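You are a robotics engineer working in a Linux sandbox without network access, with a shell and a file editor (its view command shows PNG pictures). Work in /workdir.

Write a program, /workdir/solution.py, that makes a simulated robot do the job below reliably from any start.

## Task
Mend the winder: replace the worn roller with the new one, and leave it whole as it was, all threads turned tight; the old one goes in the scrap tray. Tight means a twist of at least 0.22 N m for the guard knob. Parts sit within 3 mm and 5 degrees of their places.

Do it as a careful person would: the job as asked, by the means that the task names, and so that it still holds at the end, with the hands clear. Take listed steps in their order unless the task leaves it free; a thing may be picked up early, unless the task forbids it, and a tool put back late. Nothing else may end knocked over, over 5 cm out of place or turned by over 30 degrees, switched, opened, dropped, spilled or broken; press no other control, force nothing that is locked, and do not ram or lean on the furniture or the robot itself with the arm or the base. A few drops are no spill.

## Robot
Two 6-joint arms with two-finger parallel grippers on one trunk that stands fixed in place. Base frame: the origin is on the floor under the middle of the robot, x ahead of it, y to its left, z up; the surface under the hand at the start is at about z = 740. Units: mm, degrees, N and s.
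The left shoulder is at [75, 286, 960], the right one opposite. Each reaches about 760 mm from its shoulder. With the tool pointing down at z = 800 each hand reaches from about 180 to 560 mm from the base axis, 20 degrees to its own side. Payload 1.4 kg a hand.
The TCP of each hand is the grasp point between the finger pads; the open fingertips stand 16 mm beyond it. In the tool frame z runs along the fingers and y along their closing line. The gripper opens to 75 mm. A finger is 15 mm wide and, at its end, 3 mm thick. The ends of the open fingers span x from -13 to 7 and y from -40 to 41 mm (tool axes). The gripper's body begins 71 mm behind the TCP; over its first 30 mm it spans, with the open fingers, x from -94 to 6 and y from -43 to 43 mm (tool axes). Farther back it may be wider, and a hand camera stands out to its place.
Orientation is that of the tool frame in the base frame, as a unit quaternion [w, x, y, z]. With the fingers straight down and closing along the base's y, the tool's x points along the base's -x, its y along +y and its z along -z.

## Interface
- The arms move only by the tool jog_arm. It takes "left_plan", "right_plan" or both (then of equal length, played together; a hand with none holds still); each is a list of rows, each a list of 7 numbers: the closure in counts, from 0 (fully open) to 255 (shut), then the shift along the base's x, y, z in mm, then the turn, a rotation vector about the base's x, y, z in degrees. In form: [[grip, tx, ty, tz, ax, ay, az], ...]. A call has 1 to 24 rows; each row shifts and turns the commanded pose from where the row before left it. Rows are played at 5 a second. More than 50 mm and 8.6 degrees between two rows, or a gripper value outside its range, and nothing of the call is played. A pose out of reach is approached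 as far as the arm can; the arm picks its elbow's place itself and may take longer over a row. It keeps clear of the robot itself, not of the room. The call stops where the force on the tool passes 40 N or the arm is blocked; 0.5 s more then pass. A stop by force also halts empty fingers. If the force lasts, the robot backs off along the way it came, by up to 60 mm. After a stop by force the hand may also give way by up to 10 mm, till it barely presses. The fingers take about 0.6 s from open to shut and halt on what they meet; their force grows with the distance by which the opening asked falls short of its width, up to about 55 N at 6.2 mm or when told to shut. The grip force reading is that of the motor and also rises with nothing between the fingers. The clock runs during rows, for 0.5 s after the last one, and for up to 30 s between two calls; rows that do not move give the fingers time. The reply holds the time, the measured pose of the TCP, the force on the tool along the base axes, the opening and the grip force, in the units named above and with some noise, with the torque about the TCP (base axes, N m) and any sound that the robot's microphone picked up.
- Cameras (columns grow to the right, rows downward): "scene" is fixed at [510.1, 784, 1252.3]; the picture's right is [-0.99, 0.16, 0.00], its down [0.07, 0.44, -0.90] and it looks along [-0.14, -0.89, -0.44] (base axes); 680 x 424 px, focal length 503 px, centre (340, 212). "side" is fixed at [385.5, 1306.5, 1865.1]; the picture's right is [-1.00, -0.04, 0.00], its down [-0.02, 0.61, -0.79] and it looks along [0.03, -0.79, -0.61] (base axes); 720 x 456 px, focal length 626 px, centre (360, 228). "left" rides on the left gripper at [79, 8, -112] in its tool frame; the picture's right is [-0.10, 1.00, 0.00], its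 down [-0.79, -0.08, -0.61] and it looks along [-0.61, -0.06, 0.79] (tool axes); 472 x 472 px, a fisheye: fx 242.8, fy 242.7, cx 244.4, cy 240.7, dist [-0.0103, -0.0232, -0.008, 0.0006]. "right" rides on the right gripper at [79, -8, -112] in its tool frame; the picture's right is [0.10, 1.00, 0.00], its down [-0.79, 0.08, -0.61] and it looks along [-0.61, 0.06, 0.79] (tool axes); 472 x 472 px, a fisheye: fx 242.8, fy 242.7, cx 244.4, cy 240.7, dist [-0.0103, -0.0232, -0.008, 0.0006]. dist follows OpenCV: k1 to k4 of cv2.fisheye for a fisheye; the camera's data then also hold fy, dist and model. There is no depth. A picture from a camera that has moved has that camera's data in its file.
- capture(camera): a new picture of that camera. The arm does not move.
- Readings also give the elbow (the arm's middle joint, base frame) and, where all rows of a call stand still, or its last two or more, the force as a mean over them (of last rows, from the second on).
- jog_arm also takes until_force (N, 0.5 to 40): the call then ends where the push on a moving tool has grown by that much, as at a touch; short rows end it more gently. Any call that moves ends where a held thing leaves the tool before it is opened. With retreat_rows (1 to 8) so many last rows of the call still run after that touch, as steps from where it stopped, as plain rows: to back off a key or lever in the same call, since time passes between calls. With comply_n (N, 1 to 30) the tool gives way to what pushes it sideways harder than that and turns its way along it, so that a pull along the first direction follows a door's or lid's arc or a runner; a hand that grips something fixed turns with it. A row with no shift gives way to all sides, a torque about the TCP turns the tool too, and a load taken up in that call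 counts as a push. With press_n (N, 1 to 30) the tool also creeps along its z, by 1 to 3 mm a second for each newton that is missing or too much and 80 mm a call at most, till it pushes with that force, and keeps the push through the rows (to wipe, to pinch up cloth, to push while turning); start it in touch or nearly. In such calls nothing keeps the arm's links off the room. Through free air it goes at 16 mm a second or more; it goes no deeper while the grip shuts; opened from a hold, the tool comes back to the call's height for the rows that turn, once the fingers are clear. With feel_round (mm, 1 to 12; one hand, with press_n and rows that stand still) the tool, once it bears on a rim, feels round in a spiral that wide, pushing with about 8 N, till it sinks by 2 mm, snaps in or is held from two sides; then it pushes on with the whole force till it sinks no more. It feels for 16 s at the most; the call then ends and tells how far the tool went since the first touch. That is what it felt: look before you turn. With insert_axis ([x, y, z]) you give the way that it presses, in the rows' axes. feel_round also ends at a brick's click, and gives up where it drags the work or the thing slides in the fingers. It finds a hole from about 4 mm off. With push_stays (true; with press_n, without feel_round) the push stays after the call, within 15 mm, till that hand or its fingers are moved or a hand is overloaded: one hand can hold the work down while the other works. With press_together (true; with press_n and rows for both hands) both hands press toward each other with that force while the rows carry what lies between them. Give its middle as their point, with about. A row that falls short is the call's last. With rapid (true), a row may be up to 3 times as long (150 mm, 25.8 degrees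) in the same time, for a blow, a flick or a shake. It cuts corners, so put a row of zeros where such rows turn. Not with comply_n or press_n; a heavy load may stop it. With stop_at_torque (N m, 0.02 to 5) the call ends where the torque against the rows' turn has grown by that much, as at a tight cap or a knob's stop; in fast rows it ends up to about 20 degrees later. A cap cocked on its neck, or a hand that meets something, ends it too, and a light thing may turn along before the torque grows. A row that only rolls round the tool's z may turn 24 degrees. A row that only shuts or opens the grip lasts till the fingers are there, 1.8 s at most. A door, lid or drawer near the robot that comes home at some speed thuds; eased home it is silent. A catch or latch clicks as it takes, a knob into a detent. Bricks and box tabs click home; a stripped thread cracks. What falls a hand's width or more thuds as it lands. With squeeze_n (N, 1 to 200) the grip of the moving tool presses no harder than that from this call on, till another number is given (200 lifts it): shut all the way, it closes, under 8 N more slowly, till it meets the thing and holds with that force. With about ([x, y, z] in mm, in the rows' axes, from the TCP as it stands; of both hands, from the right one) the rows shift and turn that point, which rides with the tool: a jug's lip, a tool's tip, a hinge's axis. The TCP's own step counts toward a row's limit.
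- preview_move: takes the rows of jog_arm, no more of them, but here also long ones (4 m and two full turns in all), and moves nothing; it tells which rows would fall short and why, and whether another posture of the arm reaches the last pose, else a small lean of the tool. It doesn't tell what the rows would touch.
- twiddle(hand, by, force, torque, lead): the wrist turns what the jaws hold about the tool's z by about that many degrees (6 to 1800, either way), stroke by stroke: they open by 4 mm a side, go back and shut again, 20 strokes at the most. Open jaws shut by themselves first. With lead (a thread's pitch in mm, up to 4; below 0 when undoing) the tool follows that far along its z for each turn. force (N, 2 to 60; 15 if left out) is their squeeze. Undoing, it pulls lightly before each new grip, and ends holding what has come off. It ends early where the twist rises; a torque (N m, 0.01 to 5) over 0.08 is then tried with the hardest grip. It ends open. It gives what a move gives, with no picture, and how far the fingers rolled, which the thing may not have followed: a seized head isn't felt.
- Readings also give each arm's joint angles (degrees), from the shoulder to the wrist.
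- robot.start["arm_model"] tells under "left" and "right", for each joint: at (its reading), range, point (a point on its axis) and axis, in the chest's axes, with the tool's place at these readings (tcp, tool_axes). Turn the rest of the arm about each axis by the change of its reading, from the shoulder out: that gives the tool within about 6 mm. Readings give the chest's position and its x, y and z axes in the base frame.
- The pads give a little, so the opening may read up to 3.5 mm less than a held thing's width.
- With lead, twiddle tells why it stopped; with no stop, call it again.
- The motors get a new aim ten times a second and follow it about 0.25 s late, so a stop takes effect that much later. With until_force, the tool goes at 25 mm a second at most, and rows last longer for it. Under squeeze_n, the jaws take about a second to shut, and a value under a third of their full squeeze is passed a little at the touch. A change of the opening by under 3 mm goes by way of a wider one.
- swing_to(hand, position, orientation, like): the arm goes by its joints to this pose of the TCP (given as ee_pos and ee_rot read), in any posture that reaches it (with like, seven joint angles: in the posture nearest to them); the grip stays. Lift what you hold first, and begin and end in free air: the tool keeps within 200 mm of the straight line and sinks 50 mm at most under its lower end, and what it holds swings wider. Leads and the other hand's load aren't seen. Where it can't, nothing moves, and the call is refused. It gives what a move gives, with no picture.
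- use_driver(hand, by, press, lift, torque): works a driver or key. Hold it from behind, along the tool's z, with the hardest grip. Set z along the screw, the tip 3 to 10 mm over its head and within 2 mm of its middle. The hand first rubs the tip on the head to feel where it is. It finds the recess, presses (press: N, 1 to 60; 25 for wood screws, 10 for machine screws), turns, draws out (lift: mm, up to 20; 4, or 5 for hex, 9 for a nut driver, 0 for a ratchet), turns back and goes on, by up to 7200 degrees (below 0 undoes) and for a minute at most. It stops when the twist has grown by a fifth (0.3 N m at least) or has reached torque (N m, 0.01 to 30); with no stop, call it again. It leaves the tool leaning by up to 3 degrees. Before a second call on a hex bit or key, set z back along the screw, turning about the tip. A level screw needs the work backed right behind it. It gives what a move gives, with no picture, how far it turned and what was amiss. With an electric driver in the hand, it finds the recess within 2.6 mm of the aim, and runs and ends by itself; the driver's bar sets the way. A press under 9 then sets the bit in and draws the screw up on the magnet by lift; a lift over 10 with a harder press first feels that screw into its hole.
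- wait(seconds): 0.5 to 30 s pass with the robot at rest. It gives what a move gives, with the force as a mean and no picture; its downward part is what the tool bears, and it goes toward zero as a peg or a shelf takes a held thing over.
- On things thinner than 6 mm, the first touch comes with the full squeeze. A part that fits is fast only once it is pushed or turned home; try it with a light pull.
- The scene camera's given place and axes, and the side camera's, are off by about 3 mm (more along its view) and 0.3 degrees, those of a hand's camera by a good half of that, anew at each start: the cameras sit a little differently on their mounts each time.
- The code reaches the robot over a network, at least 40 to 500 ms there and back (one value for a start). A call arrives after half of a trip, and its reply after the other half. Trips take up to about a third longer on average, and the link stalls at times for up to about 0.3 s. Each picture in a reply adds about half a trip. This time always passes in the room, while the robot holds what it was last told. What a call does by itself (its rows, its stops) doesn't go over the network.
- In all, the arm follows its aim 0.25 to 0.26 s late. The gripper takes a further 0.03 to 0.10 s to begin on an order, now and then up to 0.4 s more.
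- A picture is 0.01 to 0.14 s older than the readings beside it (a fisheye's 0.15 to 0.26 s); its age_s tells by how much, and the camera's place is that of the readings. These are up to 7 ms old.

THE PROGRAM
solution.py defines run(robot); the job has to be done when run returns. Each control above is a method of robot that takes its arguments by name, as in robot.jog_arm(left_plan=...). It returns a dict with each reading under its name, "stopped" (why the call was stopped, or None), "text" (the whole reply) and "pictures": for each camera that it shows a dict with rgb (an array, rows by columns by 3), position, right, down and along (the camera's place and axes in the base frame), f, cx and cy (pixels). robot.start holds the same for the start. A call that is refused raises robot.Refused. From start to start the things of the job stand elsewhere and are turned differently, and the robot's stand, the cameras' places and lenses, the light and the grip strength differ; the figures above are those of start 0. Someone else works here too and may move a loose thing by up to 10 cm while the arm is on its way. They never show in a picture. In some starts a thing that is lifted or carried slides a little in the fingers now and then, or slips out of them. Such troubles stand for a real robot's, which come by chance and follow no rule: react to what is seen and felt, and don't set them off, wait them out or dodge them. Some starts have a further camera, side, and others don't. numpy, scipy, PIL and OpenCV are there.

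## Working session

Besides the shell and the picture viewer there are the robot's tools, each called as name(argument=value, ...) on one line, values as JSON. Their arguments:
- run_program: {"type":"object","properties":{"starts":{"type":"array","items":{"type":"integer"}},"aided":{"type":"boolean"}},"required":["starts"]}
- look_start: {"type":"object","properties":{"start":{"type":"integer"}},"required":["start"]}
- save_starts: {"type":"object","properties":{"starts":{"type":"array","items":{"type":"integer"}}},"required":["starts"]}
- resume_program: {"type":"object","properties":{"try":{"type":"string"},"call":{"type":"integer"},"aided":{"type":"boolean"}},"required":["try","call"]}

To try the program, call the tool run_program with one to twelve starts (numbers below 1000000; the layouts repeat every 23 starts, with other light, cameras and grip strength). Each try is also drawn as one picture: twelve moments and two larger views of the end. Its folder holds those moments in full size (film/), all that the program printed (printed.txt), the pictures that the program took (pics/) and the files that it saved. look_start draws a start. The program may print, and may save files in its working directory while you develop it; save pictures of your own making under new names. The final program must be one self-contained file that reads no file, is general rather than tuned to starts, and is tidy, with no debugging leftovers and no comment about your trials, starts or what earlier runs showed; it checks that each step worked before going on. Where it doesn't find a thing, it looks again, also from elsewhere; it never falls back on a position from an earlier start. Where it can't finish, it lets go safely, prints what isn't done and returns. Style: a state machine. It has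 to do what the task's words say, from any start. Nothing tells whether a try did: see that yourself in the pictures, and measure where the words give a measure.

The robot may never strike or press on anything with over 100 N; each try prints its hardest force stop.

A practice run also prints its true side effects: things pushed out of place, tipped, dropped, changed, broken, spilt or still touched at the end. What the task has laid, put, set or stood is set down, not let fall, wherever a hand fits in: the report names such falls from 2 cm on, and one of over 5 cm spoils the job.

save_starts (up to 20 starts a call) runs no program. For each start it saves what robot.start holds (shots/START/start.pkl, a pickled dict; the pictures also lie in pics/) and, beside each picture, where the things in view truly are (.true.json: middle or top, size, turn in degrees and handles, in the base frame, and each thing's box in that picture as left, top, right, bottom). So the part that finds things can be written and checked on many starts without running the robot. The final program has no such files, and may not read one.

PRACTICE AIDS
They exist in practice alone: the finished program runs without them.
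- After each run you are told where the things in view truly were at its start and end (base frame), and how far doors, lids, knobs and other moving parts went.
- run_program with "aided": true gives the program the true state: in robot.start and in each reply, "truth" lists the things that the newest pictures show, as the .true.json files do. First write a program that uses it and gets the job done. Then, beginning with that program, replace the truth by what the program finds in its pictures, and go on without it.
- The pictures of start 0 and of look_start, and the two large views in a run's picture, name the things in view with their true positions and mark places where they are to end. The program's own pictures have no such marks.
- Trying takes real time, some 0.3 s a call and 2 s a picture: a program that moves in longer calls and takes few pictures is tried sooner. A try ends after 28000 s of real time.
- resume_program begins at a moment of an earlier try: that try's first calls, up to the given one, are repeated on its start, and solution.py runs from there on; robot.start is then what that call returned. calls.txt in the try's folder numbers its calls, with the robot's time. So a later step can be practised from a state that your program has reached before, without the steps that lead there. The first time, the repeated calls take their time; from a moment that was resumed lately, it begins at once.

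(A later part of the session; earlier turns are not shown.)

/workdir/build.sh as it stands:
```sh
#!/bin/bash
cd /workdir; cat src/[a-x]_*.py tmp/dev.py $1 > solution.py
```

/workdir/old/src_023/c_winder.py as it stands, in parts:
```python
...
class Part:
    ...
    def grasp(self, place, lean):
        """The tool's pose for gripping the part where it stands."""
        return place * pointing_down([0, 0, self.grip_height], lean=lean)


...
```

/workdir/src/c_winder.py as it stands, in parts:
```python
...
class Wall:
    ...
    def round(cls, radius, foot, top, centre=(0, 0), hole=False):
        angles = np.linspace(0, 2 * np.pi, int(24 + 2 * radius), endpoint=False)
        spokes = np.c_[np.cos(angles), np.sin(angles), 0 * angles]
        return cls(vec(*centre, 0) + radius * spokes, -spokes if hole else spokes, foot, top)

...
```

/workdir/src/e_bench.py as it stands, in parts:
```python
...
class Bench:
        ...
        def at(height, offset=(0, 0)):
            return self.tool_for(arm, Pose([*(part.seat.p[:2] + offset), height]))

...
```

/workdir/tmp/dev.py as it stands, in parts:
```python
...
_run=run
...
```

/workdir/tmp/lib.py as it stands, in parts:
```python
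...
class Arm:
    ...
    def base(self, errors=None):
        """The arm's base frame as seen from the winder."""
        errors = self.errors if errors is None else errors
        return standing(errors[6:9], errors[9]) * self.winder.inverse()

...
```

```bash
cd /workdir && cat > tmp/edrop.py <<'E'
import random
STOP='tighten_knob'
RATE=0.035
def MAIN(R):
    rnd=random.Random(int(abs(R.start['right_ee_pos'][0])*1000)+SEED); done={}
    real=R.r
    class Inj:
        start=real.start; Refused=real.Refused
        def __getattr__(s,n): return getattr(real,n)
        def jog_arm(s,**k):
            f=sys._getframe(); who=[]; arm=None
            while f:
                who.append(f.f_code.co_name)
                if f.f_code.co_name=='play' and 'self' in f.f_locals: arm=f.f_locals['self']
                f=f.f_back
            if arm and arm.part and ('swing' in who or 'lift' in who) and R.state not in done and 'recover' not in who:
                rows=k[arm.hand+'_plan']
                for i in range(len(rows)):
                    if rnd.random()<RATE*(0.3 if 'lift' in who else 1):
                        done[R.state]=1
                        rows=[list(r) for r in rows[:i+3]]
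                        for r in rows[i:]: r[0]=0
                        r=real.jog_arm(**{arm.hand+'_plan':rows}); r['stopped']='DROP '+arm.part.name
                        print('   DROP',arm.part.name,'call',R.n+1,'at',arm.base().at(r[arm.hand+'_ee_pos']).round())
                        return r
            return real.jog_arm(**k)
    R.r=Inj()
    _run(R)
SEED=0
E
./build.sh tmp/edrop.py
```

```text
(no output)
```

run_program(starts=[0,1,2,3,5,6,8,9,13,18,19,22], aided=true)

```text
start 0: the program ran to its end; ended at 947 s after 503 calls; force stops 0; side effects: guard knob is still touched; picture: runs/029_start0/film.png
truly, at the start (base frame, mm): roller middle [389.0, -334.0, 752.0], turned -133.0 degrees; idler wheel middle [458.0, -50.0, 795.0], turned -90.0 degrees; roller guard middle [435.0, -72.0, 833.0], turned -90.0 degrees; guard knob middle [435.0, -105.0, 838.0], turned -90.0 degrees; worn roller middle [413.0, -50.0, 795.0], turned -90.0 degrees; scrap tray top [435.0, 240.0, 744.0], turned 0.0 degrees; scrap tray middle [435.0, 240.0, 754.0], turned 0.0 degrees
truly, at the end (base frame, mm): roller middle [412.0, -50.0, 795.0], turned -143.0 degrees; idler wheel middle [458.0, -50.0, 795.0], turned -90.0 degrees; spacer collar middle [413.0, -50.0, 814.0], turned -103.0 degrees; spacer collar middle [458.0, -50.0, 814.0], turned -90.0 degrees; roller guard middle [436.0, -71.0, 833.0], turned -90.0 degrees; guard knob middle [435.0, -105.0, 845.0], turned -111.0 degrees; worn roller middle [441.0, 240.0, 756.0], turned -14.0 degrees; scrap tray top [443.0, 239.0, 744.0], turned 0.0 degrees; scrap tray middle [443.0, 239.0, 754.0], turned 0.0 degrees; leaflet middle [726.0, 11.0, 873.0], turned -110.0 degrees
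------------------------------------------------------------------------------------------------------------------------------------------------------------------------------------------------------------------------------------------------------------------------------------------------------------------------------------------------------------------------------------------------------------------------------------------------------------------------------------------------------------------------------------------------------------------------------------------------------------------------------------------------------------------------------------------------------------------------------------------------------------------------------------------------------------------------------------------------------------------------------------------------------------------------------------------------------------------------------------------------------------------------------------------------------------------------------------------------------------------------------------------------------------------------------------------------------------------------------------------------------------------------------------------------------------------------------------------------------------------------------------------------------------------------------------------------------------------------------------------------------------------------------------------------------------------------------------------------------------------------------------------------------------------------------------------------------------------------------------------------------------------------------------------------------------------------------------------------------------------------------------------------------------------------------------------------------------------------------------------------------------------------------------------------------------------------------------------------------------------------------------------------------------------------------------------------------------------------------------------------------------------------------------------------------------------------------------------------------------------------------------------------------------------------------------------------------------------------------------------------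---------------------------------------------------------------------------------------------------

start 1: the program ran to its end; ended at 575 s after 254 calls; force stops 0; side effects: guard knob on the floor; picture: runs/029_start1/film.png
truly, at the start (base frame, mm): roller middle [412.0, -441.0, 752.0], turned -65.0 degrees; idler wheel middle [508.0, -100.0, 795.0], turned -90.0 degrees; spacer collar middle [463.0, -100.0, 814.0], turned -90.0 degrees; roller guard middle [485.0, -122.0, 833.0], turned -90.0 degrees; guard knob middle [485.0, -155.0, 838.0], turned -90.0 degrees; worn roller middle [463.0, -100.0, 795.0], turned -90.0 degrees; scrap tray top [485.0, 190.0, 744.0], turned 0.0 degrees; scrap tray middle [485.0, 190.0, 754.0], turned 0.0 degrees; leaflet middle [689.0, -157.0, 873.0], turned -84.0 degrees
truly, at the end (base frame, mm): roller middle [412.0, -441.0, 752.0], turned -65.0 degrees; idler wheel middle [508.0, -100.0, 795.0], turned -90.0 degrees; spacer collar middle [463.0, -100.0, 814.0], turned -90.0 degrees; roller guard middle [485.0, -122.0, 833.0], turned -90.0 degrees; guard knob middle [153.0, -977.0, 13.0], turned 164.0 degrees; worn roller middle [463.0, -100.0, 795.0], turned -90.0 degrees; scrap tray top [485.0, 190.0, 744.0], turned 0.0 degrees; leaflet middle [689.0, -157.0, 873.0], turned -84.0 degrees; scrap tray middle [485.0, 190.0, 754.0], turned 0.0 degrees
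------------------------------------------------------------------------------------------------------------------------------------------------------------------------------------------------------------------------------------------------------------------------------------------------------------------------------------------------------------------------------------------------------------------------------------------------------------------------------------------------------------------------------------------------------------------------------------------------------------------------------------------------------------------------------------------------------------------------------------------------------------------------------------------------------------------------------------------------------------------------------------------------------------------------------------------------------------------------------------------------------------------------------------------------------------------------------------------------------------------------------------------------------------------------------------------------------------------------------------------------------------------------------------------------------------------------------------------------------------------------------------------------------------------------------------------------------------------------------------------------------------------------------------------------------------------------------------------------------------------------------------------------------------------------------------------------------------------------------------------------------------------------------------------------------------------------------------------------------------------------------------------------------------------------------------------------------------------------------------------------------------------------------------------------------------------------------------------------------------------------------------------------------------------------------------------------------------------------------------------------------------------------------------------------------------------------------------------------------------------------------------------------------------------------------------------------------------------------------------------------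---------------------------------------------------------------------------------------------------

start 2: the program ran to its end; ended at 374 s after 154 calls; force stops 0; side effects: none; picture: runs/029_start2/film.png
truly, at the start (base frame, mm): roller middle [378.0, -388.0, 752.0], turned 96.0 degrees; idler wheel middle [458.0, -100.0, 795.0], turned -90.0 degrees; roller guard middle [435.0, -122.0, 833.0], turned -90.0 degrees; guard knob middle [435.0, -155.0, 838.0], turned -90.0 degrees; worn roller middle [413.0, -100.0, 795.0], turned -90.0 degrees; scrap tray top [435.0, 190.0, 744.0], turned 0.0 degrees; scrap tray middle [435.0, 190.0, 754.0], turned 0.0 degrees
truly, at the end (base frame, mm): roller middle [378.0, -388.0, 752.0], turned 96.0 degrees; idler wheel middle [458.0, -100.0, 795.0], turned -90.0 degrees; spacer collar middle [413.0, -100.0, 814.0], turned -90.0 degrees; roller guard middle [435.0, -122.0, 833.0], turned -90.0 degrees; guard knob middle [368.0, -259.0, 761.0], turned 69.0 degrees; worn roller middle [412.0, -100.0, 795.0], turned -90.0 degrees; scrap tray top [435.0, 190.0, 744.0], turned 0.0 degrees; scrap tray middle [435.0, 190.0, 754.0], turned 0.0 degrees; leaflet middle [698.0, 13.0, 873.0], turned -75.0 degrees
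------------------------------------------------------------------------------------------------------------------------------------------------------------------------------------------------------------------------------------------------------------------------------------------------------------------------------------------------------------------------------------------------------------------------------------------------------------------------------------------------------------------------------------------------------------------------------------------------------------------------------------------------------------------------------------------------------------------------------------------------------------------------------------------------------------------------------------------------------------------------------------------------------------------------------------------------------------------------------------------------------------------------------------------------------------------------------------------------------------------------------------------------------------------------------------------------------------------------------------------------------------------------------------------------------------------------------------------------------------------------------------------------------------------------------------------------------------------------------------------------------------------------------------------------------------------------------------------------------------------------------------------------------------------------------------------------------------------------------------------------------------------------------------------------------------------------------------------------------------------------------------------------------------------------------------------------------------------------------------------------------------------------------------------------------------------------------------------------------------------------------------------------------------------------------------------------------------------------------------------------------------------------------------------------------------------------------------------------------------------------------------------------------------------------------------------------------------------------------------------------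---------------------------------------------------------------------------------------------------

start 3: the program ran to its end; ended at 831 s after 418 calls; force stops 0; side effects: guard knob is still touched; picture: runs/029_start3/film.png
truly, at the start (base frame, mm): roller middle [480.0, -476.0, 752.0], turned 67.0 degrees; idler wheel middle [458.0, -150.0, 795.0], turned -90.0 degrees; spacer collar middle [413.0, -150.0, 814.0], turned -90.0 degrees; spacer collar middle [458.0, -150.0, 814.0], turned -90.0 degrees; roller guard middle [435.0, -172.0, 833.0], turned -90.0 degrees; guard knob middle [435.0, -205.0, 838.0], turned -90.0 degrees; worn roller middle [413.0, -150.0, 795.0], turned -90.0 degrees; scrap tray top [435.0, 140.0, 744.0], turned 0.0 degrees; scrap tray middle [435.0, 140.0, 754.0], turned 0.0 degrees; leaflet middle [692.0, -244.0, 873.0], turned -81.0 degrees
truly, at the end (base frame, mm): roller middle [412.0, -150.0, 795.0], turned 66.0 degrees; idler wheel middle [457.0, -150.0, 795.0], turned -90.0 degrees; spacer collar middle [413.0, -150.0, 814.0], turned -161.0 degrees; spacer collar middle [458.0, -150.0, 814.0], turned -90.0 degrees; roller guard middle [435.0, -172.0, 833.0], turned -90.0 degrees; guard knob middle [435.0, -205.0, 845.0], turned -6.0 degrees; worn roller middle [435.0, 140.0, 756.0], turned 59.0 degrees; scrap tray top [435.0, 140.0, 744.0], turned 0.0 degrees; leaflet middle [692.0, -244.0, 873.0], turned -81.0 degrees; scrap tray middle [435.0, 140.0, 754.0], turned 0.0 degrees
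------------------------------------------------------------------------------------------------------------------------------------------------------------------------------------------------------------------------------------------------------------------------------------------------------------------------------------------------------------------------------------------------------------------------------------------------------------------------------------------------------------------------------------------------------------------------------------------------------------------------------------------------------------------------------------------------------------------------------------------------------------------------------------------------------------------------------------------------------------------------------------------------------------------------------------------------------------------------------------------------------------------------------------------------------------------------------------------------------------------------------------------------------------------------------------------------------------------------------------------------------------------------------------------------------------------------------------------------------------------------------------------------------------------------------------------------------------------------------------------------------------------------------------------------------------------------------------------------------------------------------------------------------------------------------------------------------------------------------------------------------------------------------------------------------------------------------------------------------------------------------------------------------------------------------------------------------------------------------------------------------------------------------------------------------------------------------------------------------------------------------------------------------------------------------------------------------------------------------------------------------------------------------------------------------------------------------------------------------------------------------------------------------------------------------------------------------------------------------------------------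---------------------------------------------------------------------------------------------------

start 5: the program ran to its end; ended at 595 s after 255 calls; force stops 0; side effects: guard knob on the floor; picture: runs/029_start5/film.png
truly, at the start (base frame, mm): roller middle [451.0, -410.0, 752.0], turned 144.0 degrees; idler wheel middle [508.0, -100.0, 795.0], turned -90.0 degrees; roller guard middle [485.0, -122.0, 833.0], turned -90.0 degrees; guard knob middle [485.0, -155.0, 838.0], turned -90.0 degrees; worn roller middle [463.0, -100.0, 795.0], turned -90.0 degrees; scrap tray top [485.0, 190.0, 744.0], turned 0.0 degrees; scrap tray middle [485.0, 190.0, 754.0], turned 0.0 degrees
truly, at the end (base frame, mm): roller middle [451.0, -410.0, 752.0], turned 144.0 degrees; idler wheel middle [508.0, -100.0, 795.0], turned -90.0 degrees; spacer collar middle [463.0, -100.0, 814.0], turned -90.0 degrees; roller guard middle [485.0, -122.0, 833.0], turned -90.0 degrees; guard knob middle [13.0, -974.0, 17.0], turned -154.0 degrees; worn roller middle [463.0, -100.0, 795.0], turned -90.0 degrees; scrap tray top [485.0, 190.0, 744.0], turned 0.0 degrees; leaflet middle [743.0, -131.0, 873.0], turned -71.0 degrees; scrap tray middle [485.0, 190.0, 754.0], turned 0.0 degrees
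------------------------------------------------------------------------------------------------------------------------------------------------------------------------------------------------------------------------------------------------------------------------------------------------------------------------------------------------------------------------------------------------------------------------------------------------------------------------------------------------------------------------------------------------------------------------------------------------------------------------------------------------------------------------------------------------------------------------------------------------------------------------------------------------------------------------------------------------------------------------------------------------------------------------------------------------------------------------------------------------------------------------------------------------------------------------------------------------------------------------------------------------------------------------------------------------------------------------------------------------------------------------------------------------------------------------------------------------------------------------------------------------------------------------------------------------------------------------------------------------------------------------------------------------------------------------------------------------------------------------------------------------------------------------------------------------------------------------------------------------------------------------------------------------------------------------------------------------------------------------------------------------------------------------------------------------------------------------------------------------------------------------------------------------------------------------------------------------------------------------------------------------------------------------------------------------------------------------------------------------------------------------------------------------------------------------------------------------------------------------------------------------------------------------------------------------------------------------------------------------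---------------------------------------------------------------------------------------------------

start 6: the program ran to its end; ended at 1116 s after 591 calls; force stops 4, the hardest at 40 N; side effects: none; picture: runs/029_start6/film.png
truly, at the start (base frame, mm): roller middle [354.0, -427.0, 752.0], turned -75.0 degrees; idler wheel middle [508.0, -150.0, 795.0], turned -90.0 degrees; spacer collar middle [463.0, -150.0, 814.0], turned -90.0 degrees; spacer collar middle [508.0, -150.0, 814.0], turned -90.0 degrees; roller guard middle [485.0, -172.0, 833.0], turned -90.0 degrees; guard knob middle [485.0, -205.0, 838.0], turned -90.0 degrees; worn roller middle [463.0, -150.0, 795.0], turned -90.0 degrees; scrap tray top [485.0, 140.0, 744.0], turned 0.0 degrees; scrap tray middle [485.0, 140.0, 754.0], turned 0.0 degrees
truly, at the end (base frame, mm): roller middle [463.0, -150.0, 795.0], turned -122.0 degrees; idler wheel middle [508.0, -150.0, 795.0], turned -90.0 degrees; spacer collar middle [463.0, -150.0, 814.0], turned -82.0 degrees; spacer collar middle [507.0, -150.0, 814.0], turned -90.0 degrees; roller guard middle [486.0, -171.0, 833.0], turned -90.0 degrees; guard knob middle [377.0, -393.0, 753.0], turned -87.0 degrees; worn roller middle [481.0, 141.0, 756.0], turned -18.0 degrees; scrap tray top [485.0, 140.0, 744.0], turned 0.0 degrees; scrap tray middle [485.0, 140.0, 754.0], turned 0.0 degrees; leaflet middle [768.0, -212.0, 873.0], turned -93.0 degrees
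------------------------------------------------------------------------------------------------------------------------------------------------------------------------------------------------------------------------------------------------------------------------------------------------------------------------------------------------------------------------------------------------------------------------------------------------------------------------------------------------------------------------------------------------------------------------------------------------------------------------------------------------------------------------------------------------------------------------------------------------------------------------------------------------------------------------------------------------------------------------------------------------------------------------------------------------------------------------------------------------------------------------------------------------------------------------------------------------------------------------------------------------------------------------------------------------------------------------------------------------------------------------------------------------------------------------------------------------------------------------------------------------------------------------------------------------------------------------------------------------------------------------------------------------------------------------------------------------------------------------------------------------------------------------------------------------------------------------------------------------------------------------------------------------------------------------------------------------------------------------------------------------------------------------------------------------------------------------------------------------------------------------------------------------------------------------------------------------------------------------------------------------------------------------------------------------------------------------------------------------------------------------------------------------------------------------------------------------------------------------------------------------------------------------------------------------------------------------------------------------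---------------------------------------------------------------------------------------------------

start 8: the program ran to its end; ended at 589 s after 270 calls; force stops 0; side effects: none; picture: runs/029_start8/film.png
truly, at the start (base frame, mm): roller middle [266.0, 12.0, 752.0], turned -24.0 degrees; idler wheel middle [408.0, -50.0, 795.0], turned -90.0 degrees; spacer collar middle [363.0, -50.0, 814.0], turned -90.0 degrees; spacer collar middle [408.0, -50.0, 814.0], turned -90.0 degrees; roller guard middle [385.0, -72.0, 833.0], turned -90.0 degrees; guard knob middle [385.0, -105.0, 838.0], turned -90.0 degrees; worn roller middle [363.0, -50.0, 795.0], turned -90.0 degrees; scrap tray top [385.0, 240.0, 744.0], turned 0.0 degrees; scrap tray middle [385.0, 240.0, 754.0], turned 0.0 degrees
truly, at the end (base frame, mm): roller middle [266.0, 12.0, 752.0], turned -24.0 degrees; idler wheel middle [408.0, -50.0, 795.0], turned -90.0 degrees; spacer collar middle [402.0, -205.0, 753.0], turned 160.0 degrees; spacer collar middle [408.0, -50.0, 814.0], turned -90.0 degrees; roller guard middle [291.0, -406.0, 752.0], turned -90.0 degrees; guard knob middle [344.0, -316.0, 757.0], turned -151.0 degrees; worn roller middle [363.0, -50.0, 795.0], turned -90.0 degrees; scrap tray top [385.0, 240.0, 744.0], turned 0.0 degrees; scrap tray middle [385.0, 240.0, 754.0], turned 0.0 degrees; leaflet middle [719.0, 75.0, 873.0], turned -85.0 degrees
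------------------------------------------------------------------------------------------------------------------------------------------------------------------------------------------------------------------------------------------------------------------------------------------------------------------------------------------------------------------------------------------------------------------------------------------------------------------------------------------------------------------------------------------------------------------------------------------------------------------------------------------------------------------------------------------------------------------------------------------------------------------------------------------------------------------------------------------------------------------------------------------------------------------------------------------------------------------------------------------------------------------------------------------------------------------------------------------------------------------------------------------------------------------------------------------------------------------------------------------------------------------------------------------------------------------------------------------------------------------------------------------------------------------------------------------------------------------------------------------------------------------------------------------------------------------------------------------------------------------------------------------------------------------------------------------------------------------------------------------------------------------------------------------------------------------------------------------------------------------------------------------------------------------------------------------------------------------------------------------------------------------------------------------------------------------------------------------------------------------------------------------------------------------------------------------------------------------------------------------------------------------------------------------------------------------------------------------------------------------------------------------------------------------------------------------------------------------------------------------------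---------------------------------------------------------------------------------------------------

start 9: the program ran to its end; ended at 418 s after 188 calls; force stops 0; side effects: none; picture: runs/029_start9/film.png
truly, at the start (base frame, mm): roller middle [431.0, -280.0, 752.0], turned 74.0 degrees; idler wheel middle [457.0, 0.0, 795.0], turned -90.0 degrees; spacer collar middle [413.0, 0.0, 814.0], turned -90.0 degrees; spacer collar middle [458.0, 0.0, 814.0], turned -90.0 degrees; roller guard middle [435.0, -22.0, 833.0], turned -90.0 degrees; guard knob middle [435.0, -55.0, 838.0], turned -90.0 degrees; worn roller middle [413.0, 0.0, 795.0], turned -90.0 degrees; scrap tray top [435.0, 290.0, 744.0], turned 0.0 degrees; scrap tray middle [435.0, 290.0, 754.0], turned 0.0 degrees
truly, at the end (base frame, mm): roller middle [431.0, -280.0, 752.0], turned 74.0 degrees; idler wheel middle [458.0, 0.0, 795.0], turned -90.0 degrees; spacer collar middle [391.0, -85.0, 787.0], turned 4.0 degrees; spacer collar middle [458.0, 0.0, 814.0], turned -90.0 degrees; roller guard middle [318.0, -46.0, 752.0], turned -90.0 degrees; guard knob middle [337.0, -270.0, 753.0], turned 109.0 degrees; worn roller middle [412.0, 0.0, 795.0], turned -90.0 degrees; scrap tray top [435.0, 290.0, 744.0], turned 0.0 degrees; scrap tray middle [435.0, 290.0, 754.0], turned 0.0 degrees; leaflet middle [794.0, 79.0, 873.0], turned -88.0 degrees
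------------------------------------------------------------------------------------------------------------------------------------------------------------------------------------------------------------------------------------------------------------------------------------------------------------------------------------------------------------------------------------------------------------------------------------------------------------------------------------------------------------------------------------------------------------------------------------------------------------------------------------------------------------------------------------------------------------------------------------------------------------------------------------------------------------------------------------------------------------------------------------------------------------------------------------------------------------------------------------------------------------------------------------------------------------------------------------------------------------------------------------------------------------------------------------------------------------------------------------------------------------------------------------------------------------------------------------------------------------------------------------------------------------------------------------------------------------------------------------------------------------------------------------------------------------------------------------------------------------------------------------------------------------------------------------------------------------------------------------------------------------------------------------------------------------------------------------------------------------------------------------------------------------------------------------------------------------------------------------------------------------------------------------------------------------------------------------------------------------------------------------------------------------------------------------------------------------------------------------------------------------------------------------------------------------------------------------------------------------------------------------------------------------------------------------------------------------------------------------------------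---------------------------------------------------------------------------------------------------

start 13: the program ran to its end; ended at 492 s after 199 calls; force stops 0; side effects: none; picture: runs/029_start13/film.png
truly, at the start (base frame, mm): roller middle [497.0, -311.0, 752.0], turned 12.0 degrees; idler wheel middle [458.0, 0.0, 795.0], turned -90.0 degrees; roller guard middle [435.0, -22.0, 833.0], turned -90.0 degrees; guard knob middle [435.0, -55.0, 838.0], turned -90.0 degrees; worn roller middle [413.0, 0.0, 795.0], turned -90.0 degrees; scrap tray top [435.0, 290.0, 744.0], turned 0.0 degrees; scrap tray middle [435.0, 290.0, 754.0], turned 0.0 degrees
truly, at the end (base frame, mm): roller middle [497.0, -311.0, 752.0], turned 12.0 degrees; idler wheel middle [458.0, 0.0, 795.0], turned -90.0 degrees; spacer collar middle [408.0, -34.0, 789.0], turned -104.0 degrees; spacer collar middle [458.0, 0.0, 814.0], turned -90.0 degrees; roller guard middle [317.0, -47.0, 752.0], turned -90.0 degrees; guard knob middle [397.0, -271.0, 753.0], turned -51.0 degrees; worn roller middle [412.0, 0.0, 795.0], turned -90.0 degrees; scrap tray top [435.0, 290.0, 744.0], turned 0.0 degrees; scrap tray middle [435.0, 290.0, 754.0], turned 0.0 degrees; leaflet middle [727.0, 73.0, 873.0], turned -102.0 degrees
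------------------------------------------------------------------------------------------------------------------------------------------------------------------------------------------------------------------------------------------------------------------------------------------------------------------------------------------------------------------------------------------------------------------------------------------------------------------------------------------------------------------------------------------------------------------------------------------------------------------------------------------------------------------------------------------------------------------------------------------------------------------------------------------------------------------------------------------------------------------------------------------------------------------------------------------------------------------------------------------------------------------------------------------------------------------------------------------------------------------------------------------------------------------------------------------------------------------------------------------------------------------------------------------------------------------------------------------------------------------------------------------------------------------------------------------------------------------------------------------------------------------------------------------------------------------------------------------------------------------------------------------------------------------------------------------------------------------------------------------------------------------------------------------------------------------------------------------------------------------------------------------------------------------------------------------------------------------------------------------------------------------------------------------------------------------------------------------------------------------------------------------------------------------------------------------------------------------------------------------------------------------------------------------------------------------------------------------------------------------------------------------------------------------------------------------------------------------------------------------------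---------------------------------------------------------------------------------------------------

start 18: the program ran to its end; ended at 553 s after 257 calls; force stops 0; side effects: guard knob on the floor; picture: runs/029_start18/film.png
truly, at the start (base frame, mm): roller middle [397.0, -432.0, 752.0], turned 142.0 degrees; idler wheel middle [508.0, -150.0, 795.0], turned -90.0 degrees; roller guard middle [485.0, -172.0, 833.0], turned -90.0 degrees; guard knob middle [485.0, -205.0, 838.0], turned -90.0 degrees; worn roller middle [463.0, -150.0, 795.0], turned -90.0 degrees; scrap tray top [485.0, 140.0, 744.0], turned 0.0 degrees; scrap tray middle [485.0, 140.0, 754.0], turned 0.0 degrees
truly, at the end (base frame, mm): roller middle [397.0, -432.0, 752.0], turned 142.0 degrees; idler wheel middle [508.0, -150.0, 795.0], turned -90.0 degrees; spacer collar middle [463.0, -150.0, 814.0], turned -90.0 degrees; roller guard middle [485.0, -172.0, 833.0], turned -90.0 degrees; guard knob middle [-484.0, -252.0, 17.0], turned -162.0 degrees; worn roller middle [463.0, -150.0, 795.0], turned -90.0 degrees; scrap tray top [485.0, 140.0, 744.0], turned 0.0 degrees; scrap tray middle [485.0, 140.0, 754.0], turned 0.0 degrees
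------------------------------------------------------------------------------------------------------------------------------------------------------------------------------------------------------------------------------------------------------------------------------------------------------------------------------------------------------------------------------------------------------------------------------------------------------------------------------------------------------------------------------------------------------------------------------------------------------------------------------------------------------------------------------------------------------------------------------------------------------------------------------------------------------------------------------------------------------------------------------------------------------------------------------------------------------------------------------------------------------------------------------------------------------------------------------------------------------------------------------------------------------------------------------------------------------------------------------------------------------------------------------------------------------------------------------------------------------------------------------------------------------------------------------------------------------------------------------------------------------------------------------------------------------------------------------------------------------------------------------------------------------------------------------------------------------------------------------------------------------------------------------------------------------------------------------------------------------------------------------------------------------------------------------------------------------------------------------------------------------------------------------------------------------------------------------------------------------------------------------------------------------------------------------------------------------------------------------------------------------------------------------------------------------------------------------------------------------------------------------------------------------------------------------------------------------------------------------------------------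---------------------------------------------------------------------------------------------------

start 19: the program ran to its end; ended at 456 s after 201 calls; force stops 0; side effects: none; picture: runs/029_start19/film.png
truly, at the start (base frame, mm): roller middle [409.0, -379.0, 752.0], turned 76.0 degrees; idler wheel middle [508.0, -100.0, 795.0], turned -90.0 degrees; roller guard middle [485.0, -122.0, 833.0], turned -90.0 degrees; guard knob middle [485.0, -155.0, 838.0], turned -90.0 degrees; worn roller middle [463.0, -100.0, 795.0], turned -90.0 degrees; scrap tray top [485.0, 190.0, 744.0], turned 0.0 degrees; scrap tray middle [485.0, 190.0, 754.0], turned 0.0 degrees
truly, at the end (base frame, mm): roller middle [409.0, -379.0, 752.0], turned 76.0 degrees; idler wheel middle [507.0, -100.0, 795.0], turned -90.0 degrees; spacer collar middle [477.0, -223.0, 751.0], turned -91.0 degrees; spacer collar middle [507.0, -100.0, 814.0], turned -90.0 degrees; roller guard middle [363.0, -140.0, 752.0], turned -89.0 degrees; guard knob middle [496.0, -370.0, 753.0], turned -46.0 degrees; worn roller middle [462.0, -100.0, 795.0], turned -90.0 degrees; scrap tray top [485.0, 190.0, 744.0], turned 0.0 degrees; scrap tray middle [485.0, 190.0, 754.0], turned 0.0 degrees; leaflet middle [805.0, -60.0, 873.0], turned -88.0 degrees
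------------------------------------------------------------------------------------------------------------------------------------------------------------------------------------------------------------------------------------------------------------------------------------------------------------------------------------------------------------------------------------------------------------------------------------------------------------------------------------------------------------------------------------------------------------------------------------------------------------------------------------------------------------------------------------------------------------------------------------------------------------------------------------------------------------------------------------------------------------------------------------------------------------------------------------------------------------------------------------------------------------------------------------------------------------------------------------------------------------------------------------------------------------------------------------------------------------------------------------------------------------------------------------------------------------------------------------------------------------------------------------------------------------------------------------------------------------------------------------------------------------------------------------------------------------------------------------------------------------------------------------------------------------------------------------------------------------------------------------------------------------------------------------------------------------------------------------------------------------------------------------------------------------------------------------------------------------------------------------------------------------------------------------------------------------------------------------------------------------------------------------------------------------------------------------------------------------------------------------------------------------------------------------------------------------------------------------------------------------------------------------------------------------------------------------------------------------------------------------------------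---------------------------------------------------------------------------------------------------

start 22: the program ran to its end; ended at 386 s after 148 calls; force stops 0; side effects: none; picture: runs/029_start22/film.png
truly, at the start (base frame, mm): roller middle [297.0, -307.0, 752.0], turned 78.0 degrees; idler wheel middle [458.0, -150.0, 795.0], turned -90.0 degrees; roller guard middle [435.0, -172.0, 833.0], turned -90.0 degrees; guard knob middle [435.0, -205.0, 838.0], turned -90.0 degrees; worn roller middle [413.0, -150.0, 795.0], turned -90.0 degrees; scrap tray top [435.0, 140.0, 744.0], turned 0.0 degrees; scrap tray middle [435.0, 140.0, 754.0], turned 0.0 degrees; leaflet middle [659.0, -179.0, 873.0], turned -92.0 degrees
truly, at the end (base frame, mm): roller middle [297.0, -307.0, 752.0], turned 78.0 degrees; idler wheel middle [458.0, -150.0, 795.0], turned -90.0 degrees; spacer collar middle [413.0, -150.0, 814.0], turned -90.0 degrees; roller guard middle [435.0, -172.0, 833.0], turned -90.0 degrees; guard knob middle [441.0, -289.0, 761.0], turned -14.0 degrees; worn roller middle [413.0, -150.0, 795.0], turned -90.0 degrees; scrap tray top [435.0, 140.0, 744.0], turned 0.0 degrees; leaflet middle [659.0, -179.0, 873.0], turned -92.0 degrees; scrap tray middle [435.0, 140.0, 754.0], turned 0.0 degrees
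------------------------------------------------------------------------------------------------------------------------------------------------------------------------------------------------------------------------------------------------------------------------------------------------------------------------------------------------------------------------------------------------------------------------------------------------------------------------------------------------------------------------------------------------------------------------------------------------------------------------------------------------------------------------------------------------------------------------------------------------------------------------------------------------------------------------------------------------------------------------------------------------------------------------------------------------------------------------------------------------------------------------------------------------------------------------------------------------------------------------------------------------------------------------------------------------------------------------------------------------------------------------------------------------------------------------------------------------------------------------------------------------------------------------------------------------------------------------------------------------------------------------------------------------------------------------------------------------------------------------------------------------------------------------------------------------------------------------------------------------------------------------------------------------------------------------------------------------------------------------------------------------------------------------------------------------------------------------------------------------------------------------------------------------------------------------------------------------------------------------------------------------------------------------------------------------------------------------------------------------------------------------------------------------------------------------------------------------------------------------------------------------------------------------------------------------------------------------------------------------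---------------------------------------------------------------------------------------------------
```

```bash
cd /workdir && cat > dsum.sh <<'E'
#!/bin/bash
for d in runs/$1_*; do echo "== $d $(grep -h '^END' $d/printed.txt)"; grep -E "^   DROP|^   placed|^[a-z_]+: |^TRACE|^   grasp.*tilt [1-9]|^Not done|^   STOP" $d/printed.txt | grep -v "stopped: DROP\|STOP.*DROP" | sed 's/np.float64//g; s/array//g; s/  */ /g' | cut -c1-170 | uniq | head -${2:-14}; done
E
chmod +x dsum.sh; ./dsum.sh 029 12
```

```text
== runs/029_start0 END call 503 t 946.6
 DROP guard call 114 at [-20. -17. 139.]
 DROP collar call 158 at [ -88. -402. 49.]
 placed [((0.79), ([-101., -381., 7.]), 0), ((0.75), ([-100., -381., 6.]), 5)]
 DROP worn roller call 183 at [-19. 9. 121.]
 placed [((0.64), ([-44., -25., 62.]), 90), ((0.64), ([-43., -24., 61.]), 86)]
 grasp worn roller 0.71 [-0.06 -1.24 0. -0. 0. 1.78] lean -40 tilt 90 gap 43.5
 DROP worn roller call 232 at [-29. 213. 124.]
 placed [((0.78), ([-53., 136., 16.]), 0), ((0.75), ([-52., 136., 16.]), 4)]
 placed [((0.81), ([-52., 136., 16.]), 0), ((0.78), ([-52., 136., 16.]), 2)]
 DROP new roller call 289 at [ -26. -294. 94.]
 placed [((0.92), ([ -49., -285., 12.]), 0), ((0.89), ([ -49., -285., 11.]), 1)]
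 DROP collar call 338 at [ -91. -395. 122.]
== runs/029_start1 END call 254 t 575.2
 DROP guard knob call 97 at [-17. -53. 131.]
 placed [((0.37), ([184., 27., 16.]), 90), ((0.49), ([143., -22., 66.]), 48)]
take_off_knob: the guard knob is nowhere to be seen
Not done: take off knob, take off guard, take off collar, take off worn roller, scrap worn roller, fit new roller, fit collar, fit guard, fit knob, tighten knob, inspect
== runs/029_start13 END call 199 t 492.1
 DROP collar call 136 at [ -1. -110. 131.]
 placed [((0.89), ([-26., -35., 50.]), 90), ((0.72), ([-26., -35., 50.]), 71)]
 placed [((0.93), ([-27., -34., 50.]), 90), ((0.89), ([-27., -34., 51.]), 89)]
take_off_collar: no hand can get at the collar
 placed [((0.92), ([-27., -34., 50.]), 90), ((0.88), ([-27., -35., 51.]), 89)]
take_off_collar: no hand can get at the collar
 placed [((0.92), ([-27., -34., 50.]), 90), ((0.88), ([-27., -34., 51.]), 90)]
take_off_collar: no hand can get at the collar
 placed [((0.92), ([-27., -34., 50.]), 90), ((0.88), ([-27., -34., 51.]), 90)]
take_off_collar: no hand can get at the collar
 placed [((0.92), ([-27., -34., 50.]), 90), ((0.89), ([-27., -34., 51.]), 90)]
take_off_collar: no hand can get at the collar
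== runs/029_start18 END call 257 t 553.0
 DROP guard knob call 93 at [ 31. -147. 134.]
 placed [(0, ([-0., -0., 21.]), 0), (0, ([-0., -0., 21.]), 0)]
take_off_knob: the guard knob is nowhere to be seen
 placed [(0, ([-0., -0., 21.]), 0), ((0.31), ([ 1., 289., 7.]), 23)]
take_off_knob: the guard knob is nowhere to be seen
Not done: take off knob, take off guard, take off collar, take off worn roller, scrap worn roller, fit new roller, fit collar, fit guard, fit knob, tighten knob, inspect
== runs/029_start19 END call 201 t 456.4
 DROP guard call 114 at [-136. -33. 56.]
 placed [((0.97), ([-122., -40., 2.]), 0), (0, ([ 0., -28., 3.]), 0)]
 DROP collar call 138 at [ -36. -222. 117.]
 placed [((0.64), ([ -8., -124., 14.]), 90), ((0.74), ([ -8., -123., 12.]), 2)]
 placed [((0.67), ([ -9., -123., 14.]), 90), ((0.76), ([ -8., -123., 14.]), 6)]
take_off_collar: no hand can get at the collar
 placed [((0.66), ([ -9., -123., 14.]), 90), ((0.81), ([ -8., -123., 14.]), 4)]
take_off_collar: no hand can get at the collar
 placed [((0.83), ([ -7., -123., 11.]), 0), ((0.79), ([ -8., -123., 14.]), 3)]
take_off_collar: no hand can get at the collar
 placed [((0.81), ([ -7., -123., 11.]), 0), ((0.78), ([ -8., -123., 14.]), 1)]
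take_off_collar: no hand can get at the collar
== runs/029_start2 END call 154 t 373.6
 DROP guard knob call 91 at [ 25. -141. 127.]
 placed [((0.78), ([ -62., -161., 20.]), 90), ((0.8), ([ -62., -162., 22.]), 96)]
 placed [((0.86), ([ -62., -161., 20.]), 90), ((0.81), ([ -62., -162., 22.]), 89)]
take_off_knob: no hand can get at the guard knob
 placed [((0.86), ([ -62., -161., 20.]), 90), ((0.81), ([ -62., -162., 22.]), 89)]
take_off_knob: no hand can get at the guard knob
 placed [((0.85), ([ -62., -161., 20.]), 90), ((0.81), ([ -62., -162., 22.]), 89)]
take_off_knob: no hand can get at the guard knob
 placed [((0.86), ([ -62., -161., 20.]), 90), ((0.82), ([ -62., -161., 22.]), 89)]
take_off_knob: no hand can get at the guard knob
 placed [((0.86), ([ -62., -161., 20.]), 90), ((0.81), ([ -62., -161., 22.]), 89)]
take_off_knob: no hand can get at the guard knob
== runs/029_start22 END call 148 t 385.4
 DROP guard knob call 92 at [ -7. -157. 116.]
 placed [((0.66), ([ 7., -133., 20.]), 90), ((0.64), ([ 6., -134., 23.]), 99)]
take_off_knob: no hand can get at the guard knob
 placed [((0.7), ([ 7., -131., 20.]), 90), ((0.65), ([ 7., -132., 23.]), 90)]
take_off_knob: no hand can get at the guard knob
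 placed [((0.68), ([ 7., -131., 20.]), 90), ((0.64), ([ 6., -135., 23.]), 107)]
take_off_knob: no hand can get at the guard knob
 placed [((0.69), ([ 7., -132., 20.]), 90), ((0.65), ([ 7., -132., 23.]), 89)]
take_off_knob: no hand can get at the guard knob
 placed [((0.69), ([ 7., -132., 20.]), 90), ((0.64), ([ 7., -132., 23.]), 89)]
take_off_knob: no hand can get at the guard knob
Not done: take off knob, take off guard, take off collar, take off worn roller, scrap worn roller, fit new roller, fit collar, fit guard, fit knob, tighten knob, inspect
== runs/029_start3 END call 418 t 830.7
 DROP guard knob call 101 at [ -36. -277. 65.]
 placed [((0.96), ([ -34., -266., 20.]), 0), ((0.93), ([ -33., -266., 19.]), 11)]
 DROP collar call 145 at [ -7. -65. 127.]
 placed [((0.79), ([-93., -68., 10.]), 90), ((0.76), ([-93., -68., 11.]), 89)]
 placed [((0.79), ([-93., -67., 10.]), 90), ((0.74), ([-93., -68., 11.]), 94)]
 DROP worn roller call 175 at [-111. 165. 101.]
 placed [((0.9), ([-120., 160., 12.]), 0), ((0.86), ([-120., 160., 12.]), 2)]
 DROP worn roller call 200 at [-116. 146. 25.]
 grasp collar 0.38 [-0.9 -0.96 0. 0. 0. 0.34] lean 55 tilt 90 gap 17.9
 DROP collar call 259 at [-93. -58. 32.]
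 placed [((0.9), ([-100., -76., 10.]), 90), ((0.85), ([-100., -76., 11.]), 93)]
 grasp collar 0.48 [ 1.14 1.12 0. 0. 0. -0.73] lean 55 tilt 90 gap 17.9
== runs/029_start5 END call 255 t 594.6
 DROP guard knob call 101 at [ 5. -175. 141.]
 placed [(0, ([-0., -0., 21.]), 0), (0, ([-0., -0., 21.]), 0)]
take_off_knob: the guard knob is nowhere to be seen
Not done: take off knob, take off guard, take off collar, take off worn roller, scrap worn roller, fit new roller, fit collar, fit guard, fit knob, tighten knob, inspect
== runs/029_start6 END call 591 t 1116.2
 DROP guard knob call 90 at [ -52. -191. 83.]
 placed [((0.87), ([-108., -244., 6.]), 180), ((0.83), ([-108., -244., 9.]), 174)]
 placed [((0.83), ([-108., -243., 6.]), 180), ((0.78), ([-108., -243., 9.]), 178)]
 DROP guard call 120 at [-63. 6. 143.]
 DROP worn roller call 184 at [-62. 27. 129.]
 DROP worn roller call 227 at [-113. 147. 88.]
 placed [((0.87), ([-124., 161., 12.]), 0), ((0.83), ([-124., 161., 11.]), 1)]
 DROP new roller call 272 at [-149. -268. 117.]
 placed [((0.92), ([-131., -280., 12.]), 0), ((0.89), ([-131., -279., 11.]), 1)]
 DROP collar call 325 at [-50. -3. 131.]
 placed [((0.65), ([-19., -74., 50.]), 90), ((0.97), ([-19., -74., 49.]), 3)]
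 placed [((0.76), ([-19., -75., 50.]), 90), ((0.85), ([-19., -75., 48.]), 6)]
== runs/029_start8 END call 270 t 588.8
 DROP guard knob call 89 at [ -15. -190. 112.]
 placed [((0.81), ([ 11., -193., 10.]), 180), ((0.76), ([ 10., -193., 13.]), 169)]
 grasp guard knob 0.74 [ 1.04 0.11 0. 0. -0. -0. ] lean 140 tilt 180 gap 32.7
 DROP guard call 133 at [ -13. -220. 127.]
 placed [(0, ([ 0., -28., 3.]), 0), ((0.89), ([ 12., -146., 68.]), 10)]
 placed [((0.45), ([ 33., -166., 6.]), 0), ((0.86), ([ 11., -147., 69.]), 10)]
 grasp guard 0.67 [-0.31 0.24 -0. -0. -0. 0.47] lean 0 tilt 10 gap 35.4
 DROP collar call 184 at [ 29. -285. 136.]
 placed [((0.82), ([ 38., -199., 11.]), 0), ((0.79), ([ 38., -199., 11.]), 3)]
 placed [((0.85), ([ 38., -199., 11.]), 0), ((0.81), ([ 38., -199., 11.]), 3)]
take_off_collar: no hand can get at the collar
 placed [((0.73), ([ -45., -145., 14.]), 90), ((0.8), ([ -45., -144., 13.]), 4)]
== runs/029_start9 END call 188 t 417.6
 DROP guard knob call 96 at [ -33. -212. 96.]
 placed [((0.96), ([ -27., -181., 24.]), 0), ((0.93), ([ -27., -181., 23.]), 43)]
 DROP guard call 138 at [-111. -17. 91.]
 placed [((0.93), ([-118., -46., 2.]), 0), (0, ([ 0., -28., 3.]), 0)]
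 DROP collar call 160 at [ 6. -90. 127.]
 placed [((0.66), ([-45., -85., 50.]), 90), ((0.67), ([-46., -86., 50.]), 81)]
 grasp collar 0.28 [-2.48 3.67 0. -0. -0. -5.22] lean 60 tilt 80 gap 19.0
take_off_collar: the right arm cannot reach [-44. -88. 90.]
take_off_collar: the right arm cannot reach [-44. -88. 105.]
Not done: take off collar, take off worn roller, scrap worn roller, fit new roller, fit collar, fit guard, fit knob, tighten knob, inspect
```

```bash
cd /workdir && sed -n '/DROP collar call 325/,$p' runs/029_start6/printed.txt | grep -v "^  pic\|pull\|^   hold\|^---" | sed 's/np.float64//g; s/array//g; s/  */ /g' | cut -c1-190 | head -70; echo; sed -n '/DROP collar/,$p' runs/029_start9/printed.txt | grep -v "^---" | sed 's/np.float64//g; s/array//g; s/  */ /g' | cut -c1-170 | head -40; echo;  sed -n '/DROP collar/,$p' runs/029_start8/printed.txt | grep -v "^  pic\|^---" | sed 's/np.float64//g; s/array//g; s/  */ /g' | cut -c1-170 | head -30
```

```text
 DROP collar call 325 at [-50. -3. 131.]
 STOP 325 DROP collar
fit_collar: the right arm was stopped: DROP collar
 placed [((0.65), ([-19., -74., 50.]), 90), ((0.97), ([-19., -74., 49.]), 3)]
 placed [((0.76), ([-19., -75., 50.]), 90), ((0.85), ([-19., -75., 48.]), 6)]
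STATE fit_collar call 343 t 669.0
 between collar 1.0 0.82
 grasp collar 0.27 [-11.75 -8.04 -0. -0. 0. 0. ] lean 40 tilt 0 gap 18.2
 lowered 0 [ 8.55 -4.43 1.9 ]
 between collar 0.95 0.75
 grasp collar 0.23 [ 1.03 -0.88 0. 0. 0. -0. ] lean 5 tilt 0 gap 19.1
 over 87.0 [-22.01 -0.31 89.79] [ 0.48 0.57 1.21 0.24 -0.18 0.03]
 in [-23.24 0.88 80.18] [-0.5, 0.1, 0.3]
 lowered 0 [ 0.19 1.49 -0.45]
STATE fit_guard call 388 t 743.9
 between guard 0.63 0.94
 grasp guard 0.58 [ 0.78 -1.44 0. -0. 0. 0.32] lean 10 tilt 0 gap 35.7
 DROP guard call 400 at [-57. 9. 143.]
 STOP 400 DROP guard
fit_guard: the right arm was stopped: DROP guard
 placed [((0.94), ([-114., -25., 2.]), 0), ((0.9), ([-114., -25., 6.]), 5)]
 placed [((0.97), ([-114., -25., 2.]), 0), (0, ([ 0., -28., 3.]), 0)]
STATE fit_guard call 418 t 801.1
 between guard 0.45 0.92
 grasp guard 0.44 [ 1.36 0.16 0. -0. 0. 0.22] lean 20 tilt 0 gap 35.5
 over 95.5 [ 0.44 6.72 99.5 ] [ 0.33 -0.36 -0.01 -0.05 -0.27 -0.11]
 over 89.0 [-2.68 6.08 92.55] [ 2.94 0.22 0.39 0.13 -1.48 -0.27]
 in [-3.36 5.8 90.55] [-1.2, -0.6, 1.0]
 over 95.5 [ 0.74 7.13 99.79] [ 0.01 -0.7 -0.31 -0.25 -0.29 0.19]
 over 89.0 [ 1.24 6.61 95.03] [-0.37 -0.34 -2.03 0.16 -0.15 0.13]
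 in [-0.6 6.17 83.45] [-0.3, -0.4, -0.3]
 lowered 0 [ 1.15 0.68 -0.43]
STATE fit_knob call 471 t 881.6
 strokes (np.int64(-60), np.int64(120), 5)
 between guard knob 1.0 0.92
fit_knob: the fingers have missed the guard knob
 placed [((0.85), ([-108., -244., 6.]), 180), ((0.8), ([-108., -244., 8.]), 180)]
STATE fit_knob call 494 t 927.8
 strokes (np.int64(-60), np.int64(120), 5)
 between guard knob 0.98 0.91
 STOP 507 stopped in row 6 (right hand): the force on the tool passed its limit at 40 N (the readings are from after the stop); the commanded pose is now the measured one
fit_knob: the right arm was stopped: stopped in row 6 (right hand): the force on the tool passed its limit at 40 N (the readings are from after the stop); the commanded pose is now the measu
 placed [((0.85), ([-108., -244., 6.]), 180), ((0.81), ([-108., -244., 8.]), 179)]
STATE fit_knob call 518 t 973.2
 strokes (np.int64(-60), np.int64(120), 5)
 STOP 522 stopped in row 4 (right hand): the force on the tool passed its limit at 40 N (the readings are from after the stop); the commanded pose is now the measured one
fit_knob: the right arm was stopped: stopped in row 4 (right hand): the force on the tool passed its limit at 40 N (the readings are from after the stop); the commanded pose is now the measu
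 placed [((0.86), ([-108., -244., 6.]), 180), ((0.81), ([-108., -244., 8.]), 179)]
STATE fit_knob call 532 t 1001.5
 strokes (np.int64(-60), np.int64(120), 5)
 between guard knob 0.98 0.9
fit_knob: the fingers have missed the guard knob
 placed [((0.86), ([-108., -244., 6.]), 180), ((0.82), ([-108., -244., 8.]), 178)]
STATE fit_knob call 557 t 1053.0
 strokes (np.int64(-60), np.int64(120), 5)
 STOP 561 stopped in row 4 (right hand): the force on the tool passed its limit at 40 N (the readings are from after the stop); the commanded pose is now the measured one
fit_knob: the right arm was stopped: stopped in row 4 (right hand): the force on the tool passed its limit at 40 N (the readings are from after the stop); the commanded pose is now the measu
 placed [((0.86), ([-108., -244., 6.]), 180), ((0.82), ([-108., -244., 7.]), 179)]
STATE fit_knob call 571 t 1082.2
 strokes (np.int64(-60), np.int64(120), 5)
 between guard knob 0.98 0.9
 STOP 585 stopped in row 1 (right hand): the force on the tool passed its limit at 40 N (the readings are from after the stop); the commanded pose is now the measured one
fit_knob: the fingers have missed the guard knob
 TEXT 590 ['right hand out of reach, approached as far as the arm can: row 1 (row 1: joint 4 at its end (1 is at the shoulder); short by 9.0 mm and 1.0 degrees)']
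letting go: the right arm was stopped: out of reach
Not done: fit knob, tighten knob, inspect
END call 591 t 1116.2

 DROP collar call 160 at [ 6. -90. 127.]
 STOP 160 DROP collar
take_off_collar: the right arm was stopped: DROP collar
 pic 30 call 167 r n 89 d 2.3 at [ -4.4 -86.3 128.3] 80
 pic 31 call 169 r n 221 d 2.1 at [ 0.8 -85.9 133.7] 11
 pic 32 call 171 r n 119 d 1.2 at [ -2.6 -87.5 127.1] -60
 placed [((0.66), ([-45., -85., 50.]), 90), ((0.67), ([-46., -86., 50.]), 81)]
STATE take_off_collar call 171 t 391.2
 pic 33 call 175 r n 160 d 1.3 at [-46.8 -86.7 106. ] -81
 pic 34 call 177 r n 148 d 0.5 at [-42.8 -85.7 68.3] -81
 between collar 0.19 0.48
 pic 35 call 181 r n 140 d 0.5 at [-44. -88.4 60.4] -92
 grasp collar 0.28 [-2.48 3.67 0. -0. -0. -5.22] lean 60 tilt 80 gap 19.0
take_off_collar: the right arm cannot reach [-44. -88. 90.]
take_off_collar: the right arm cannot reach [-44. -88. 105.]
take_off_collar: the right arm cannot reach [-44. -88. 105.]
take_off_collar: the right arm cannot reach [-44. -88. 105.]
take_off_collar: the right arm cannot reach [-44. -88. 105.]
letting go: the right arm cannot reach [-44. -88. 105.]
letting go: the right arm cannot reach [-44. -88. 105.]
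Not done: take off collar, take off worn roller, scrap worn roller, fit new roller, fit collar, fit guard, fit knob, tighten knob, inspect
END call 188 t 417.6

 DROP collar call 184 at [ 29. -285. 136.]
 STOP 184 DROP collar
 TEXT 184 ['heard: thud']
take_off_collar: the right arm was stopped: DROP collar
 placed [((0.82), ([ 38., -199., 11.]), 0), ((0.79), ([ 38., -199., 11.]), 3)]
 placed [((0.85), ([ 38., -199., 11.]), 0), ((0.81), ([ 38., -199., 11.]), 3)]
STATE take_off_collar call 202 t 446.8
take_off_collar: no hand can get at the collar
 placed [((0.73), ([ -45., -145., 14.]), 90), ((0.8), ([ -45., -144., 13.]), 4)]
 placed [((0.82), ([ -44., -145., 11.]), 0), ((0.78), ([ -44., -145., 12.]), 1)]
STATE take_off_collar call 222 t 492.4
 between collar 0.95 0.9
 grasp collar 0.92 [ 0.23 1.41 0. -0. 0. -0. ] lean 10 tilt 0 gap 18.9
 hold collar [0.43 0.43 0.19 0.2 ] [ 0.29 -0.14 -0.93 0.11 0.28 0. ]
 STOP 234 stopped in row 7 (right hand): the held thing left the tool; the commanded pose is now the measured one
take_off_collar: the right arm was stopped: stopped in row 7 (right hand): the held thing left the tool; the commanded pose is now the measured one
 placed [((0.73), ([ 16., -155., 14.]), 90), ((0.68), ([ 15., -156., 18.]), 85)]
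STATE take_off_collar call 245 t 534.3
take_off_collar: no hand can get at the collar
 placed [((0.77), ([ 17., -155., 14.]), 90), ((0.73), ([ 16., -155., 15.]), 90)]
STATE take_off_collar call 255 t 557.3
take_off_collar: no hand can get at the collar
 placed [((0.68), ([ 17., -155., 14.]), 90), ((0.64), ([ 16., -155., 15.]), 90)]
STATE take_off_collar call 265 t 580.0
take_off_collar: no hand can get at the collar
Not done: take off collar, take off worn roller, scrap worn roller, fit new roller, fit collar, fit guard, fit knob, tighten knob, inspect
END call 270 t 588.8
```

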